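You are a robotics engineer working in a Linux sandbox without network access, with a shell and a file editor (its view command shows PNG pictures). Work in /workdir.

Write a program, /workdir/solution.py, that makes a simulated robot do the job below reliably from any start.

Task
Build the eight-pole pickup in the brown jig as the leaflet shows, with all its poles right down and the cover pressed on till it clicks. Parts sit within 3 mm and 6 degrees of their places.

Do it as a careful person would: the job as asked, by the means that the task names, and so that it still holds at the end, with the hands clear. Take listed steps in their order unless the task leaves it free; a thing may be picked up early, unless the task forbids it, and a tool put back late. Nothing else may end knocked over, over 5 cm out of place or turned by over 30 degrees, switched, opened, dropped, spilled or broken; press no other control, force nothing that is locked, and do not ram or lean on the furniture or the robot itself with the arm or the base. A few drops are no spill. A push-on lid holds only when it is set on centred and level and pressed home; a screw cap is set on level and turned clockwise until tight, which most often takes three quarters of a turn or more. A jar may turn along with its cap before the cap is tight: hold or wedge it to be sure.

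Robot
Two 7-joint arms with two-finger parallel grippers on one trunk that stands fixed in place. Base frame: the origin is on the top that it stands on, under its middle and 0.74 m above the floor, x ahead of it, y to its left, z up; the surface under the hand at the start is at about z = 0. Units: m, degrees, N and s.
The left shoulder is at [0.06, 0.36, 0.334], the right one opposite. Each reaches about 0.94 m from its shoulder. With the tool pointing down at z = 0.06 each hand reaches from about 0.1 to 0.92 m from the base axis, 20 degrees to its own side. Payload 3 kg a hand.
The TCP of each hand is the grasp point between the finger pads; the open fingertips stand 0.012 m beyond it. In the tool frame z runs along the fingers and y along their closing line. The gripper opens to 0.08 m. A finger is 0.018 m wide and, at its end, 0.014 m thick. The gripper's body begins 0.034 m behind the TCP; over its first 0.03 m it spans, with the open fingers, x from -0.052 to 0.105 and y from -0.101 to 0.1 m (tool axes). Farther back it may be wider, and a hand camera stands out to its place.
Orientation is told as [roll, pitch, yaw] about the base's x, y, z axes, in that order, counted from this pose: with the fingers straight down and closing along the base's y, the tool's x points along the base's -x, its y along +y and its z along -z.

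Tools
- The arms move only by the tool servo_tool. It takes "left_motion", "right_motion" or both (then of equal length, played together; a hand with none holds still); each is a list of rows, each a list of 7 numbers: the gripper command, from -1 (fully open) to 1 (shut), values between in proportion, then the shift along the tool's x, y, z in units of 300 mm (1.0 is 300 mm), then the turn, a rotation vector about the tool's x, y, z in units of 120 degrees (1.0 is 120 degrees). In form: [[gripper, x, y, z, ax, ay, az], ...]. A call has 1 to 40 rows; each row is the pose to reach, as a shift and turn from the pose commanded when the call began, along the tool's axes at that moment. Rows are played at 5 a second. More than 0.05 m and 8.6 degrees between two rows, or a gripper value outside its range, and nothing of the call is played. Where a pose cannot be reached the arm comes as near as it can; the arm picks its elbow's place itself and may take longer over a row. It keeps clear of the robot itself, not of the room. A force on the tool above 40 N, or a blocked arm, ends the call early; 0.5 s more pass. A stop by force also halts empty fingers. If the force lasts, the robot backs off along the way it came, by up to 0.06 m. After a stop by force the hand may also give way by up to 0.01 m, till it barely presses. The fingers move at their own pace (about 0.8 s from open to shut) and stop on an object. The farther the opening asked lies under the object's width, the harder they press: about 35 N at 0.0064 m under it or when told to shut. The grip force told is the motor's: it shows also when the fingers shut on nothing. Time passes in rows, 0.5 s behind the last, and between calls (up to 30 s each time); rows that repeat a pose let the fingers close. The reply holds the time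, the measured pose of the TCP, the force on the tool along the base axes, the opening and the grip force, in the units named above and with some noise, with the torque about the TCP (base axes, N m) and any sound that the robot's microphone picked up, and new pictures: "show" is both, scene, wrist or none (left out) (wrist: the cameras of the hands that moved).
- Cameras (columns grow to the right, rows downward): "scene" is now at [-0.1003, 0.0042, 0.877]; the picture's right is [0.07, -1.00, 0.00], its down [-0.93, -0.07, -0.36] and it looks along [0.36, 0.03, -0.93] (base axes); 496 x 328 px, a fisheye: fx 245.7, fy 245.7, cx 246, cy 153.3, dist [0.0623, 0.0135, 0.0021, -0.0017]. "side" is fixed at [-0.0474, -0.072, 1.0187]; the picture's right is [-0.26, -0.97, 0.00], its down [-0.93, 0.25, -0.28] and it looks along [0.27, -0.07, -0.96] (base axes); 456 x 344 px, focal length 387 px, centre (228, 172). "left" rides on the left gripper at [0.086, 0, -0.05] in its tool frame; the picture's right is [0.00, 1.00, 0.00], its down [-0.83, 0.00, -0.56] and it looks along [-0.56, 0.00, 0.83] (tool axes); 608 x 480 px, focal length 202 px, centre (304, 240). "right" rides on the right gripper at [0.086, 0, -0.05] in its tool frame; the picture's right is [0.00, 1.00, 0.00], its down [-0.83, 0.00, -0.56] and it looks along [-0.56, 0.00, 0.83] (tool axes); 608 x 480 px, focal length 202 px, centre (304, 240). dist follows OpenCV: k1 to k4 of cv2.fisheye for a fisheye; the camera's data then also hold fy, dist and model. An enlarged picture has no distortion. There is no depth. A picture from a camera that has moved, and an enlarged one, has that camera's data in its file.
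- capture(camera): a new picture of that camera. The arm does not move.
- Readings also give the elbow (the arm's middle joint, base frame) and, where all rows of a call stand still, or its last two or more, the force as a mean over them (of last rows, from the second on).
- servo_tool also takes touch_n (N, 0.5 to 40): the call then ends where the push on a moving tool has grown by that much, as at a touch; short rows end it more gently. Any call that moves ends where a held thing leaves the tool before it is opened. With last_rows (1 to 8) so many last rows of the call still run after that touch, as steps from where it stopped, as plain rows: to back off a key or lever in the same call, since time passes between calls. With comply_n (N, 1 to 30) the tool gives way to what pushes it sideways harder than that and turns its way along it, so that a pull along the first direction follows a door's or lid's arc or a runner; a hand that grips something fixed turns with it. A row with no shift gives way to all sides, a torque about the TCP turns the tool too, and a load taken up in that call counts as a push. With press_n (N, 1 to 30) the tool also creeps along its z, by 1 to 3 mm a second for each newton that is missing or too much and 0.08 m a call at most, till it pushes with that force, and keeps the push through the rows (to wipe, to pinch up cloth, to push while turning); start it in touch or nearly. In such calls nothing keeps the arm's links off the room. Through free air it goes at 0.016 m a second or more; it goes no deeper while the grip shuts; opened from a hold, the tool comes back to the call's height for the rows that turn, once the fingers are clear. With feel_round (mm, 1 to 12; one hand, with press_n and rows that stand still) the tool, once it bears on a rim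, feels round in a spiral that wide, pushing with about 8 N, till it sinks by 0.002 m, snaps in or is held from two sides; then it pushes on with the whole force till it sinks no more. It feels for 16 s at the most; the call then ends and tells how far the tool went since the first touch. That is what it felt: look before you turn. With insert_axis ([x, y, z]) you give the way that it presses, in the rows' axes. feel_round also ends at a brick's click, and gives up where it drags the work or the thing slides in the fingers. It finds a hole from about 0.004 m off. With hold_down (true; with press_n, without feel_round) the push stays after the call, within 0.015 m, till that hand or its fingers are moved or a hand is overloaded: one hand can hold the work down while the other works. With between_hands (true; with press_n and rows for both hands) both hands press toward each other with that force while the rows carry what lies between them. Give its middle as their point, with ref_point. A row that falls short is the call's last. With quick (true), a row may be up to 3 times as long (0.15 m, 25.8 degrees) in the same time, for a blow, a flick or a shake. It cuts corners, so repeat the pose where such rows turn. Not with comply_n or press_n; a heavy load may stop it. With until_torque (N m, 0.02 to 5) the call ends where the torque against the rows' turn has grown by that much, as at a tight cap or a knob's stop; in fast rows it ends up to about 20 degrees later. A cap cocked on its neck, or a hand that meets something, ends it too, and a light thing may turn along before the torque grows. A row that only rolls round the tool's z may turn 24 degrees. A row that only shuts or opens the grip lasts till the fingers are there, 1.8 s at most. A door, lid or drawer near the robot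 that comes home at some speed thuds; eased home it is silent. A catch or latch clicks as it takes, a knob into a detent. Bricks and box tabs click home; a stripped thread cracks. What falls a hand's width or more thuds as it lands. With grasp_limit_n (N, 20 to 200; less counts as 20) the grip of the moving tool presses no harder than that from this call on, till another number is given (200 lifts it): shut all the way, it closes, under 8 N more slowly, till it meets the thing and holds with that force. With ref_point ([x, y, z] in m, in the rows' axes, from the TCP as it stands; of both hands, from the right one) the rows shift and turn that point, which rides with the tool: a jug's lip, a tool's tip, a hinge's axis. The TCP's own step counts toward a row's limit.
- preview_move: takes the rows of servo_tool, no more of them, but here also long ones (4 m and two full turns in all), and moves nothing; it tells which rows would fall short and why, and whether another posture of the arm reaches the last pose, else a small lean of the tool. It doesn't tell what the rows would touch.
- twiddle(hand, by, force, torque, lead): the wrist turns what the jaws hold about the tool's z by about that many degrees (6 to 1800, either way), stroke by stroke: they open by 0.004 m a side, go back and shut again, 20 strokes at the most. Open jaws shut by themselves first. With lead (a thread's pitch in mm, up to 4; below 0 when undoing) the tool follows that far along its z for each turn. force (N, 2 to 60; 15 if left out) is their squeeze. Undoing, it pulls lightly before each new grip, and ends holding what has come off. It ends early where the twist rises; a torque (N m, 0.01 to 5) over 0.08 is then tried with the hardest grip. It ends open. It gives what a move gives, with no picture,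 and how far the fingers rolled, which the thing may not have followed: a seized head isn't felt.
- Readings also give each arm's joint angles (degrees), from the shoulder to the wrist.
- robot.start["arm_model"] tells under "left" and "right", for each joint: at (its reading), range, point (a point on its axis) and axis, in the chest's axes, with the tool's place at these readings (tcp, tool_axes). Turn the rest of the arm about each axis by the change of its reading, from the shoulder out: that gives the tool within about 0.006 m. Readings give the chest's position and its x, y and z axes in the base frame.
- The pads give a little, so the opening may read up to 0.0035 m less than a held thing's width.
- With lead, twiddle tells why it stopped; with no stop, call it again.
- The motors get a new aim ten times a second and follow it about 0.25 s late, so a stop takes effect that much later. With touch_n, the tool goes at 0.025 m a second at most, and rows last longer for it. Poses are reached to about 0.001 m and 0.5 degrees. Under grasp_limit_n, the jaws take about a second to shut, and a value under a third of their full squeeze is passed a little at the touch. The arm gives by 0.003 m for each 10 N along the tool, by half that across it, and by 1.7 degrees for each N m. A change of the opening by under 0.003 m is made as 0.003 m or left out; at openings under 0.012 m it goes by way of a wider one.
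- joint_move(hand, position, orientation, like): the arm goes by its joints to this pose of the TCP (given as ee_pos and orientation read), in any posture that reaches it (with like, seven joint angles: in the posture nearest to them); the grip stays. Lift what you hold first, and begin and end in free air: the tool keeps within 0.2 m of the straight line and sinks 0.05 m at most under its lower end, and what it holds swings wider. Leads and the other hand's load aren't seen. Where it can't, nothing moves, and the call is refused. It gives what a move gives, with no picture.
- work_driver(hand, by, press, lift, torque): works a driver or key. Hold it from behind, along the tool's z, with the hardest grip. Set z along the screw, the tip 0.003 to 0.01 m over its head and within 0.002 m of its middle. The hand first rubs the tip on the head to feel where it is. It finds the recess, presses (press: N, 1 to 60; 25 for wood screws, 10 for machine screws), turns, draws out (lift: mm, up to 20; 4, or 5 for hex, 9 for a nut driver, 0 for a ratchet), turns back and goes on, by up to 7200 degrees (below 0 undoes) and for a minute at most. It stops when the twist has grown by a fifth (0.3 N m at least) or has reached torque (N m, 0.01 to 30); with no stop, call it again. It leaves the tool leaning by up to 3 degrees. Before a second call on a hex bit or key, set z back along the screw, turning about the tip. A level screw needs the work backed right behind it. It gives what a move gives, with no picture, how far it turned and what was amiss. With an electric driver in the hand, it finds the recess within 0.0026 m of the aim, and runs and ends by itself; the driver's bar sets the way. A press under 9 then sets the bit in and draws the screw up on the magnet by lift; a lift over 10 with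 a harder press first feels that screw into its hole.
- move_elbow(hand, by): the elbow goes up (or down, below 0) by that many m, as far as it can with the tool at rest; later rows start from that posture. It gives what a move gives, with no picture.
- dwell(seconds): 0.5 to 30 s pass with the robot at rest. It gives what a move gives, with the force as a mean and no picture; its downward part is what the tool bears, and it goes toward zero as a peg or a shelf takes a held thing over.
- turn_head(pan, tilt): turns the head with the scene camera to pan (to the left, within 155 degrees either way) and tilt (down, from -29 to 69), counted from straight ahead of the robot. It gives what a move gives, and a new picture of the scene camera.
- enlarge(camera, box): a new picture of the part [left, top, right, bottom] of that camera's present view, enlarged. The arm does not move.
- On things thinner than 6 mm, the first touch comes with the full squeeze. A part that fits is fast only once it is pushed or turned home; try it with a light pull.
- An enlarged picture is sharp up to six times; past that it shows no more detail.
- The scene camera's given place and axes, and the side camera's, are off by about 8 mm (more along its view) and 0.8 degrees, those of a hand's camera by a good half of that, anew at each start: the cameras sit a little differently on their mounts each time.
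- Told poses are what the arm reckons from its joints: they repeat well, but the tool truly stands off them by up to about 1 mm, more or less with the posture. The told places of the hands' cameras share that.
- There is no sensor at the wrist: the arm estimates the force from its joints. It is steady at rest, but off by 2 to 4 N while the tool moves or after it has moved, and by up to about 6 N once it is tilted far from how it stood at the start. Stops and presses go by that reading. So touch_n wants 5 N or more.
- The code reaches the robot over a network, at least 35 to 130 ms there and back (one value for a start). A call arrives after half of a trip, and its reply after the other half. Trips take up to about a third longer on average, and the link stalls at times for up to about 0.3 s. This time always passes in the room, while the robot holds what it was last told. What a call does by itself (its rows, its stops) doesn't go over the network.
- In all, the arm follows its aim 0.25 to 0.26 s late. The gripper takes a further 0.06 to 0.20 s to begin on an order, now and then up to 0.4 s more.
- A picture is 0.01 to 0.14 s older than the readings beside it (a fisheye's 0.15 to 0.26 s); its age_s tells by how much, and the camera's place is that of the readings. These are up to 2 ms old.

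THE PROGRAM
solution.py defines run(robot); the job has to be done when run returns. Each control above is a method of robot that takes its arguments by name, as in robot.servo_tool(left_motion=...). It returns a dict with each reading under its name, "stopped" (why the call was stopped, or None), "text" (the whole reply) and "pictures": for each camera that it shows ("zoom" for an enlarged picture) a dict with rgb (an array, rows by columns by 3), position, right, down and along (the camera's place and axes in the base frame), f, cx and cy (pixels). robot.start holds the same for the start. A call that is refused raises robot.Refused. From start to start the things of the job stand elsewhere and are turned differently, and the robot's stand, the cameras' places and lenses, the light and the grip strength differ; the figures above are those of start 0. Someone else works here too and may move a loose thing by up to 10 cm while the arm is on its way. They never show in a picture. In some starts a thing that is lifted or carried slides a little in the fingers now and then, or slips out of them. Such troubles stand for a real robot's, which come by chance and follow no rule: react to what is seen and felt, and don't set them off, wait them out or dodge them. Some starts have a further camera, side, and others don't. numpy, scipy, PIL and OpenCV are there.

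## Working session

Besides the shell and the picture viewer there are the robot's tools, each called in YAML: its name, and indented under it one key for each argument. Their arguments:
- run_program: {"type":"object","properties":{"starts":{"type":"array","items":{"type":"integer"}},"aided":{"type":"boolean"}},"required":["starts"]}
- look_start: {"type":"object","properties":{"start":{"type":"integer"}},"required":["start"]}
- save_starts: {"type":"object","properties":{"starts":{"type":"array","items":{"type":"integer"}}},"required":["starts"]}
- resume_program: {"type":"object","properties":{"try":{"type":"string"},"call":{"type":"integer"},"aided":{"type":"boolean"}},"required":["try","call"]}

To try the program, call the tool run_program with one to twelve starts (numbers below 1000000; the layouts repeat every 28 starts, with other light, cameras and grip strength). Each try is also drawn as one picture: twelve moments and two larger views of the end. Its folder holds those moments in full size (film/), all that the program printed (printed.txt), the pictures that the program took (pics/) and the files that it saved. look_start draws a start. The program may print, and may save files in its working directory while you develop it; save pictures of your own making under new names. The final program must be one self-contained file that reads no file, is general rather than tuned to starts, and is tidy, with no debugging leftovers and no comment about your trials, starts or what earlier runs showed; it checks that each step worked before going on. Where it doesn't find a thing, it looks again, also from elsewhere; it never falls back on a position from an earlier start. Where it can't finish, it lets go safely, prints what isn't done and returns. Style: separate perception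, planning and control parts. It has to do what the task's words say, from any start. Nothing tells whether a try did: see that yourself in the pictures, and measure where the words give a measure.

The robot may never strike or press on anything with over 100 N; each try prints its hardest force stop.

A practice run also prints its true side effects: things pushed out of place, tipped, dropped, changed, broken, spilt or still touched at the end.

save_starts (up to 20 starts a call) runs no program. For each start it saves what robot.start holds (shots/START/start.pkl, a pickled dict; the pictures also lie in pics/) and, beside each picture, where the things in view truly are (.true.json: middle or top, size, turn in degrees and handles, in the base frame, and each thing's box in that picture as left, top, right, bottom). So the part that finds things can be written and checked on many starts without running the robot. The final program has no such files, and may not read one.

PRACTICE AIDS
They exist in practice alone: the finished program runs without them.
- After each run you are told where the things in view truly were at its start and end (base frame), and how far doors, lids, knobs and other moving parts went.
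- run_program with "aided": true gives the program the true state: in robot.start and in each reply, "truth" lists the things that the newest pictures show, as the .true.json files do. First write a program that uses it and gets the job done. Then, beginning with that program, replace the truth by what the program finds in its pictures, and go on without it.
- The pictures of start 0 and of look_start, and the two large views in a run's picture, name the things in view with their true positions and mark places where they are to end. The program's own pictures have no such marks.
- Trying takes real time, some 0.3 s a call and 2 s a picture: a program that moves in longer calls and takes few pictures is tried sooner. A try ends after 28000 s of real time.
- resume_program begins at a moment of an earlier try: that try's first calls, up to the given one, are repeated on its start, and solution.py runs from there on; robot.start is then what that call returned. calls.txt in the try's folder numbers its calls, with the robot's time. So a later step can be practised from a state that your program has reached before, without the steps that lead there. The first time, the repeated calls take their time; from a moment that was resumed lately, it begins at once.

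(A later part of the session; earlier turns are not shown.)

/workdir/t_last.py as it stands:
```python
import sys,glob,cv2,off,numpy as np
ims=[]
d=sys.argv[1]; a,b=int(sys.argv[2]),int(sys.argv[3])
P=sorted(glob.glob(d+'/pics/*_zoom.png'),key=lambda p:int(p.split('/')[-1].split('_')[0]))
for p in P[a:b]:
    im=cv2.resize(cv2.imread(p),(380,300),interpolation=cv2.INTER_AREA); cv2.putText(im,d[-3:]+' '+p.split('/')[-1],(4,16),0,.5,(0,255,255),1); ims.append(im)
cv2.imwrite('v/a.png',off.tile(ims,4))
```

View /workdir/v/a.png

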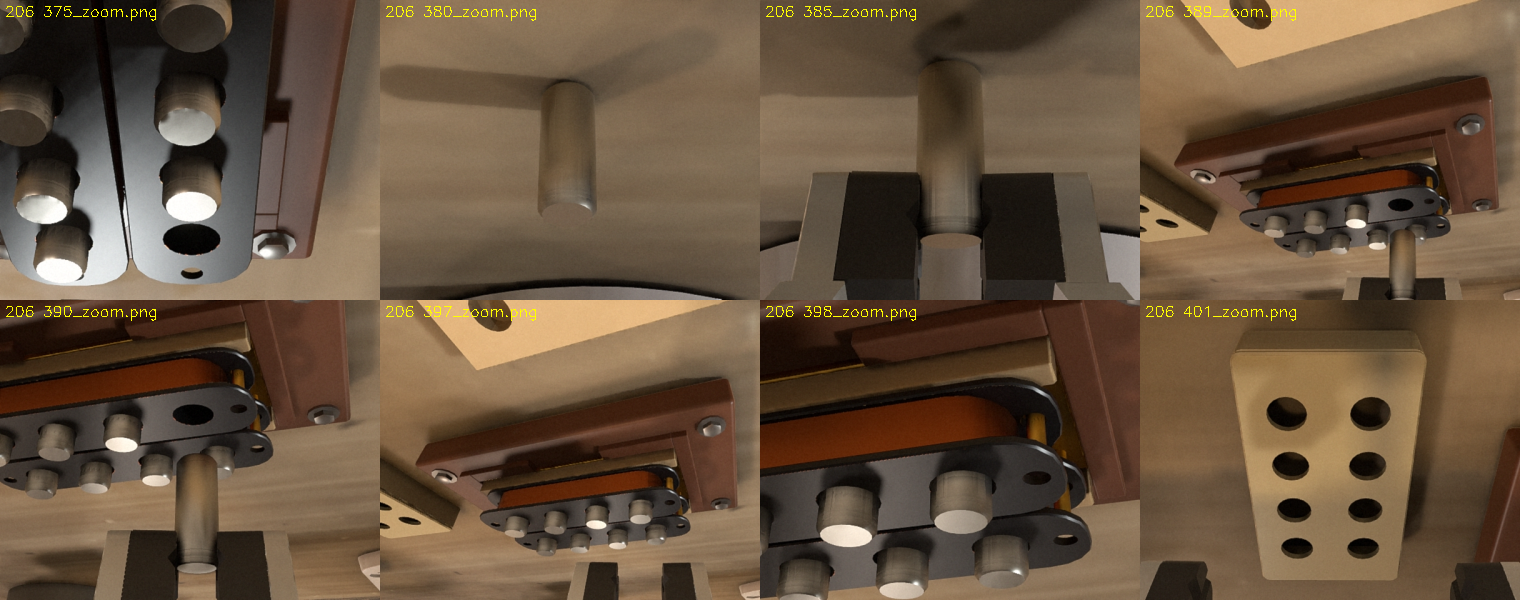

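run_program:
  starts: [210,211,212,213]

```text
start 210: the program ran to its end; ended at 869 s after 639 calls; force stops 0; side effects: none; picture: runs/042_start210/film.png
truly, at the start (base frame, m): brass baseplate middle [0.197, -0.298, 0.009], turned -82.0 degrees; flat ceramic magnet middle [0.254, -0.545, 0.003], turned 149.0 degrees; wound copper coil middle [0.33, -0.481, 0.006], turned -2.0 degrees; wound copper coil middle [0.425, -0.308, 0.006], turned 108.0 degrees; steel pole piece middle [0.276, -0.426, 0.012], turned -178.0 degrees; steel pole piece middle [0.344, -0.318, 0.012], turned 38.0 degrees; steel pole piece middle [0.257, -0.254, 0.012], turned -145.0 degrees; steel pole piece middle [0.133, -0.497, 0.012], turned -62.0 degrees; steel pole piece middle [0.21, -0.472, 0.012], turned -119.0 degrees; steel pole piece middle [0.24, -0.477, 0.012], turned 81.0 degrees; steel pole piece middle [0.34, -0.55, 0.012], turned -73.0 degrees; steel pole piece middle [0.278, -0.33, 0.012], turned 57.0 degrees; cream pickup cover middle [0.335, -0.265, 0.008], turned 0.0 degrees; brown shipping carton left bottom flap middle [0.03, -0.8, 0.008], turned to 0.0 degrees (shut 90.0, open 0.0); brown shipping carton left wall middle [0.115, -0.8, 0.008], turned to 2.0 degrees (shut 90.0, open 0.0); brown shipping carton front bottom flap middle [0.026, -0.83, 0.002], turned to 0.0 degrees (shut 90.0, open 0.0)
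truly, at the end (base frame, m): brass baseplate middle [0.325, -0.396, 0.023], turned -90.0 degrees; flat ceramic magnet middle [0.324, -0.396, 0.019], turned 90.0 degrees; wound copper coil middle [0.336, -0.395, 0.028], turned -90.0 degrees; wound copper coil middle [0.312, -0.395, 0.028], turned 90.0 degrees; steel pole piece middle [0.335, -0.424, 0.028], turned -164.0 degrees; steel pole piece middle [0.336, -0.386, 0.028], turned 36.0 degrees; steel pole piece middle [0.335, -0.405, 0.028], turned -145.0 degrees; steel pole piece middle [0.312, -0.386, 0.028], turned -17.0 degrees; steel pole piece middle [0.312, -0.367, 0.028], turned -100.0 degrees; steel pole piece middle [0.312, -0.405, 0.028], turned 108.0 degrees; steel pole piece middle [0.312, -0.424, 0.028], turned -78.0 degrees; cream pickup cover middle [0.325, -0.396, 0.029], turned -90.0 degrees; teal guitar body middle [0.346, 0.021, 0.035], turned -90.0 degrees; boxed tuner set middle [0.3, -0.775, 0.017], turned -90.0 degrees; brown shipping carton left top flap middle [0.2, -0.8, 0.008], turned to 0.0 degrees (shut 90.0, open 0.0); boxed pickup middle [0.225, -0.66, 0.018], turned 0.0 degrees
truly, parts that move: brown shipping carton left bottom flap turns from 90 (shut) to 0 (open) degrees: 0 at the start, 0 to 0 on the way, 0 at the end; brown shipping carton left wall turns from 90 (shut) to 0 (open) degrees: 2 at the start, 2 to 2 on the way, 2 at the end; brown shipping carton front bottom flap turns from 90 (shut) to 0 (open) degrees: 0 at the start, 0 to 0 on the way, 0 at the end; brown shipping carton left top flap turns from 90 (shut) to 0 (open) degrees: 0 at the start, 0 to 0 on the way, 0 at the end; brown shipping carton front top flap turns from 90 (shut) to 0 (open) degrees: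 0 at the start, 0 to 0 on the way, 0 at the end
Setback: the magnet is not where it was.
Setback: the pole has not stayed where it was set down.
The pickup is built.

start 211: the program ran to its end; ended at 466 s after 379 calls; force stops 0; side effects: none; picture: runs/042_start211/film.png
truly, at the start (base frame, m): brass baseplate middle [0.162, -0.25, 0.009], turned 114.0 degrees; flat ceramic magnet middle [0.088, -0.124, 0.003], turned 21.0 degrees; wound copper coil middle [0.3, -0.319, 0.006], turned -55.0 degrees; wound copper coil middle [0.452, -0.079, 0.006], turned -102.0 degrees; steel pole piece middle [0.262, -0.101, 0.012], turned -61.0 degrees; steel pole piece middle [0.372, -0.221, 0.012], turned 147.0 degrees; steel pole piece middle [0.432, -0.171, 0.012], turned 52.0 degrees; steel pole piece middle [0.279, -0.172, 0.012], turned 10.0 degrees; steel pole piece middle [0.41, -0.133, 0.012], turned 164.0 degrees; steel pole piece middle [0.39, -0.017, 0.012], turned 124.0 degrees; steel pole piece middle [0.243, -0.2, 0.012], turned 91.0 degrees; cream pickup cover middle [0.266, -0.036, 0.008], turned -3.0 degrees; pickup leaflet middle [0.587, -0.126, 0.133], turned -91.0 degrees; boxed pickup middle [0.225, -0.46, 0.018], turned 0.0 degrees; boxed tuner set middle [0.3, -0.575, 0.017], turned -90.0 degrees; carton leaflet middle [0.504, -0.72, 0.133], turned -90.0 degrees
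truly, at the end (base frame, m): brass baseplate middle [0.325, -0.196, 0.023], turned 90.0 degrees; flat ceramic magnet middle [0.325, -0.195, 0.019], turned -90.0 degrees; wound copper coil middle [0.313, -0.196, 0.028], turned -90.0 degrees; wound copper coil middle [0.337, -0.195, 0.028], turned -90.0 degrees; steel pole piece middle [0.313, -0.225, 0.028], turned -60.0 degrees; steel pole piece middle [0.313, -0.167, 0.028], turned 148.0 degrees; steel pole piece middle [0.337, -0.224, 0.028], turned -58.0 degrees; steel pole piece middle [0.337, -0.167, 0.028], turned 52.0 degrees; steel pole piece middle [0.313, -0.187, 0.028], turned 11.0 degrees; steel pole piece middle [0.337, -0.185, 0.028], turned 147.0 degrees; steel pole piece middle [0.337, -0.205, 0.028], turned 109.0 degrees; steel pole piece middle [0.313, -0.206, 0.028], turned 90.0 degrees; cream pickup cover middle [0.325, -0.196, 0.029], turned -91.0 degrees; pickup leaflet middle [0.587, -0.126, 0.133], turned -91.0 degrees; brown shipping carton back top flap middle [0.204, -0.78, 0.011], turned to 0.0 degrees (shut 90.0, open 0.0); boxed bridge middle [0.3, -0.82, 0.014], turned -90.0 degrees
truly, parts that move: brown shipping carton left top flap turns from 90 (shut) to 0 (open) degrees: 0 at the start, 0 to 0 on the way, 0 at the end; brown shipping carton back top flap turns from 90 (shut) to 0 (open) degrees: 0 at the start, 0 to 0 on the way, 0 at the end; brown shipping carton left wall turns from 90 (shut) to 0 (open) degrees: 2 at the start, 2 to 2 on the way, 2 at the end
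The pickup is built.

start 212: the program ran to its end; ended at 404 s after 340 calls; force stops 0; side effects: none; picture: runs/042_start212/film.png
truly, at the start (base frame, m): brass baseplate middle [0.204, -0.053, 0.009], turned 32.0 degrees; flat ceramic magnet middle [0.3, -0.396, 0.003], turned -21.0 degrees; wound copper coil middle [0.096, -0.21, 0.006], turned 22.0 degrees; wound copper coil middle [0.375, -0.407, 0.006], turned 106.0 degrees; steel pole piece middle [0.387, -0.298, 0.012], turned -49.0 degrees; steel pole piece middle [0.461, -0.083, 0.012], turned 167.0 degrees; steel pole piece middle [0.374, -0.195, 0.012], turned -25.0 degrees; steel pole piece middle [0.302, -0.304, 0.012], turned -140.0 degrees; steel pole piece middle [0.25, -0.258, 0.012], turned -12.0 degrees; steel pole piece middle [0.374, -0.131, 0.012], turned -163.0 degrees; cream pickup cover middle [0.331, -0.06, 0.008], turned -21.0 degrees; pickup leaflet middle [0.582, -0.166, 0.133], turned -90.0 degrees; carton leaflet middle [0.504, -0.72, 0.133], turned -90.0 degrees; boxed tuner set middle [0.3, -0.575, 0.017], turned -90.0 degrees; boxed pickup middle [0.225, -0.46, 0.018], turned 0.0 degrees; boxed knob set middle [0.3, -0.7, 0.015], turned -90.0 degrees
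truly, at the end (base frame, m): brass baseplate middle [0.324, -0.196, 0.023], turned 90.0 degrees; flat ceramic magnet middle [0.324, -0.197, 0.019], turned 90.0 degrees; wound copper coil middle [0.337, -0.196, 0.028], turned -90.0 degrees; wound copper coil middle [0.312, -0.196, 0.028], turned -90.0 degrees; steel pole piece middle [0.337, -0.187, 0.028], turned -49.0 degrees; steel pole piece middle [0.337, -0.206, 0.028], turned 152.0 degrees; steel pole piece middle [0.312, -0.168, 0.028], turned -25.0 degrees; steel pole piece middle [0.337, -0.168, 0.028], turned -140.0 degrees; steel pole piece middle [0.312, -0.225, 0.028], turned 7.0 degrees; steel pole piece middle [0.312, -0.206, 0.028], turned 133.0 degrees; steel pole piece middle [0.312, -0.187, 0.028], turned -164.0 degrees; steel pole piece middle [0.337, -0.225, 0.028], turned -120.0 degrees; cream pickup cover middle [0.324, -0.196, 0.029], turned -90.0 degrees; pickup leaflet middle [0.582, -0.166, 0.133], turned -90.0 degrees; brown shipping carton back top flap middle [0.204, -0.78, 0.011], turned to 0.0 degrees (shut 90.0, open 0.0); boxed bridge middle [0.3, -0.82, 0.014], turned -90.0 degrees
truly, parts that move: brown shipping carton left top flap turns from 90 (shut) to 0 (open) degrees: 0 at the start, 0 to 0 on the way, 0 at the end; brown shipping carton back top flap turns from 90 (shut) to 0 (open) degrees: 0 at the start, 0 to 0 on the way, 0 at the end; brown shipping carton left wall turns from 90 (shut) to 0 (open) degrees: 2 at the start, 2 to 2 on the way, 2 at the end; brown shipping carton left bottom flap turns from 90 (shut) to 0 (open) degrees: 0 at the start, 0 to 0 on the way, 0 at the end
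The pickup is built.

start 213: the program ran to its end; ended at 518 s after 384 calls; force stops 0; side effects: none; picture: runs/042_start213/film.png
truly, at the start (base frame, m): brass baseplate middle [0.237, -0.213, 0.009], turned 54.0 degrees; flat ceramic magnet middle [0.193, -0.381, 0.003], turned -49.0 degrees; wound copper coil middle [0.125, -0.156, 0.006], turned 109.0 degrees; wound copper coil middle [0.438, -0.143, 0.006], turned -124.0 degrees; steel pole piece middle [0.364, -0.296, 0.012], turned -16.0 degrees; steel pole piece middle [0.381, -0.141, 0.012], turned 31.0 degrees; steel pole piece middle [0.371, -0.214, 0.012], turned 123.0 degrees; steel pole piece middle [0.303, -0.369, 0.012], turned 164.0 degrees; steel pole piece middle [0.372, -0.25, 0.012], turned -27.0 degrees; steel pole piece middle [0.311, -0.301, 0.012], turned -129.0 degrees; cream pickup cover middle [0.294, -0.033, 0.008], turned 0.0 degrees; pickup leaflet middle [0.588, -0.145, 0.133], turned -91.0 degrees; carton leaflet middle [0.504, -0.72, 0.133], turned -90.0 degrees; boxed tuner set middle [0.3, -0.575, 0.017], turned -90.0 degrees; boxed pickup middle [0.225, -0.46, 0.018], turned 0.0 degrees; boxed knob set middle [0.3, -0.7, 0.015], turned -90.0 degrees
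truly, at the end (base frame, m): brass baseplate middle [0.325, -0.196, 0.023], turned 90.0 degrees; flat ceramic magnet middle [0.325, -0.196, 0.019], turned -91.0 degrees; wound copper coil middle [0.313, -0.196, 0.028], turned 90.0 degrees; wound copper coil middle [0.337, -0.196, 0.028], turned -90.0 degrees; steel pole piece middle [0.337, -0.206, 0.028], turned -17.0 degrees; steel pole piece middle [0.337, -0.168, 0.028], turned -89.0 degrees; steel pole piece middle [0.313, -0.187, 0.028], turned 31.0 degrees; steel pole piece middle [0.313, -0.168, 0.028], turned 120.0 degrees; steel pole piece middle [0.336, -0.224, 0.028], turned 163.0 degrees; steel pole piece middle [0.313, -0.205, 0.028], turned -24.0 degrees; steel pole piece middle [0.336, -0.187, 0.028], turned -84.0 degrees; steel pole piece middle [0.312, -0.225, 0.028], turned -130.0 degrees; cream pickup cover middle [0.325, -0.196, 0.029], turned 89.0 degrees; pickup leaflet middle [0.588, -0.145, 0.133], turned -91.0 degrees; brown shipping carton back top flap middle [0.204, -0.78, 0.011], turned to 0.0 degrees (shut 90.0, open 0.0); boxed bridge middle [0.3, -0.82, 0.014], turned -90.0 degrees
truly, parts that move: brown shipping carton left top flap turns from 90 (shut) to 0 (open) degrees: 0 at the start, 0 to 0 on the way, 0 at the end; brown shipping carton back top flap turns from 90 (shut) to 0 (open) degrees: 0 at the start, 0 to 0 on the way, 0 at the end
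Setback: the right arm finds no way to [ 203. -393.   17.].
The pickup is built.
```

```bash
cd /workdir; cmp solution.py final_040.py && echo same; head -40 solution.py; grep -nEi "open\(|pickle|truth|imwrite|imread|\.json|sleep|debug|todo|trial|start [0-9]|earlier run|np\.(save|load)" solution.py; grep -n "print(" solution.py; grep -n "^# [A-Z]" solution.py; python3 -m pyflakes solution.py 2>&1 | head
```

```text
same
"""Builds the eight-pole pickup in its jig.

Lengths are in mm and angles in degrees; a pose is a 4 x 4 matrix. The file has
five parts: geometry, perception, planning, control and the task itself.
"""
import contextlib
import functools
import itertools
from dataclasses import dataclass

import cv2
import numpy as np
from scipy import ndimage
from scipy.spatial import ConvexHull
from scipy.spatial.transform import Rotation

# =============================================================================
# Geometry
# =============================================================================

HANDS = ("left", "right")
UP = np.array([0.0, 0.0, 1.0])
POINTING_DOWN = np.diag([-1.0, 1.0, -1.0])
CORNERS = ((1, 1), (-1, 1), (-1, -1), (1, -1))


def frame(rotation, position):
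    pose = np.eye(4)
    pose[:3, :3], pose[:3, 3] = rotation, position
    return pose


def motion(x=0.0, y=0.0, z=0.0, rx=0.0, ry=0.0, rz=0.0):
    """The pose that a shift and a rotation vector lead to."""
    return frame(cv2.Rodrigues(np.radians([rx, ry, rz], dtype=float))[0], (x, y, z))


def motion_of(pose):
    """The six numbers that motion() turns into this pose."""
    return np.r_[pose[:3, 3], Rotation.from_matrix(pose[:3, :3]).as_rotvec(degrees=True)]
2244:                print(f"Setback: {setback}.")
2509:        print("Not put in: " + ", ".join(shape.name for shape in left) if left else "The pickup is built.")
18:# Geometry
239:# Each shape has its origin in the middle of its foot, x along its length and z up.
391:# Edges of one finger that face the camera; y counts from the face of its pad.
440:# Perception: pictures and edge fitting
950:# The way to search, what for, how far from the jig, and the least support; the surest come first.
1253:# Planning: the arms' reach
1570:# Ways to put the fingertips on a part's back: share of its length off the middle, shift across it, skew and pitch.
1576:# Ways to draw a part along the bench, as x, y and turn; the shortest come first.
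1912:# Control
2211:# The task
python3.13: No module named pyflakes
```

```bash
cd /workdir; ./py t_last.py runs/042_start210 -14 -2; grep -h "Setback\|built\|Not put" runs/04[012]_*/printed.txt | sed 's/\[.*//' | sort | uniq -c; for d in runs/04[012]_*; do grep -l "slipped" $d/printed.txt; done | wc -l;  grep -l "is not where it was" runs/04[012]_*/printed.txt | wc -l
```

```text
      6 Setback: a part has slipped from the fingers.
      1 Setback: no baseplate is found where it can be taken.
      1 Setback: no magnet is found where it can be taken.
      2 Setback: the baseplate is not where it was.
      1 Setback: the coil is not where it was.
      5 Setback: the magnet is not where it was.
      2 Setback: the pole has not stayed where it was set down.
      2 Setback: the pole has to be taken in another way.
      2 Setback: the right arm finds no way to 
     28 The pickup is built.
6
8
```

View /workdir/v/a.png

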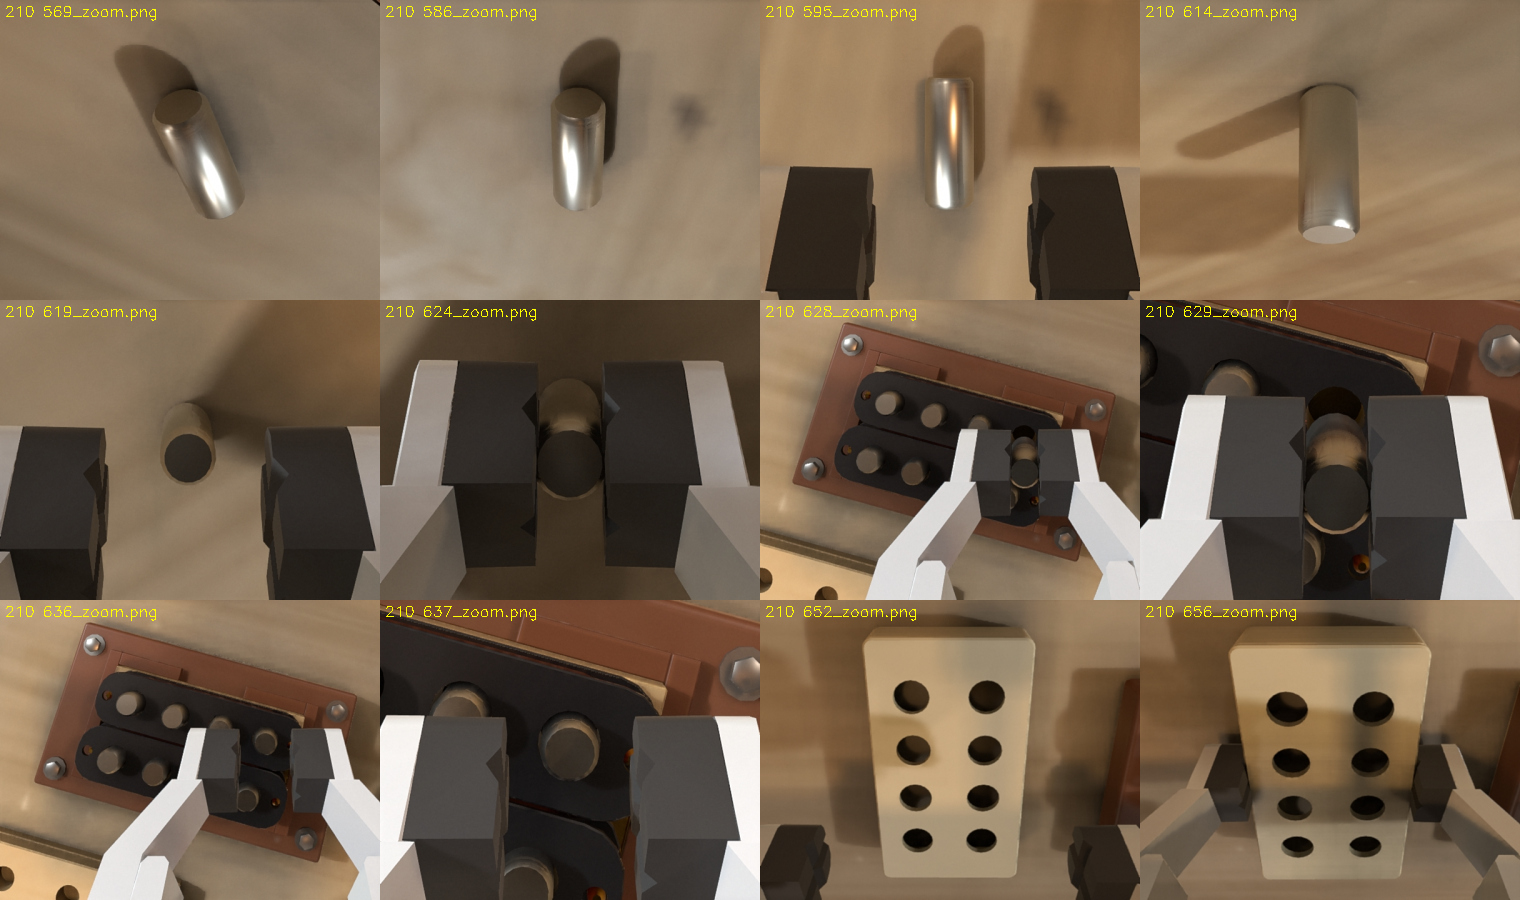

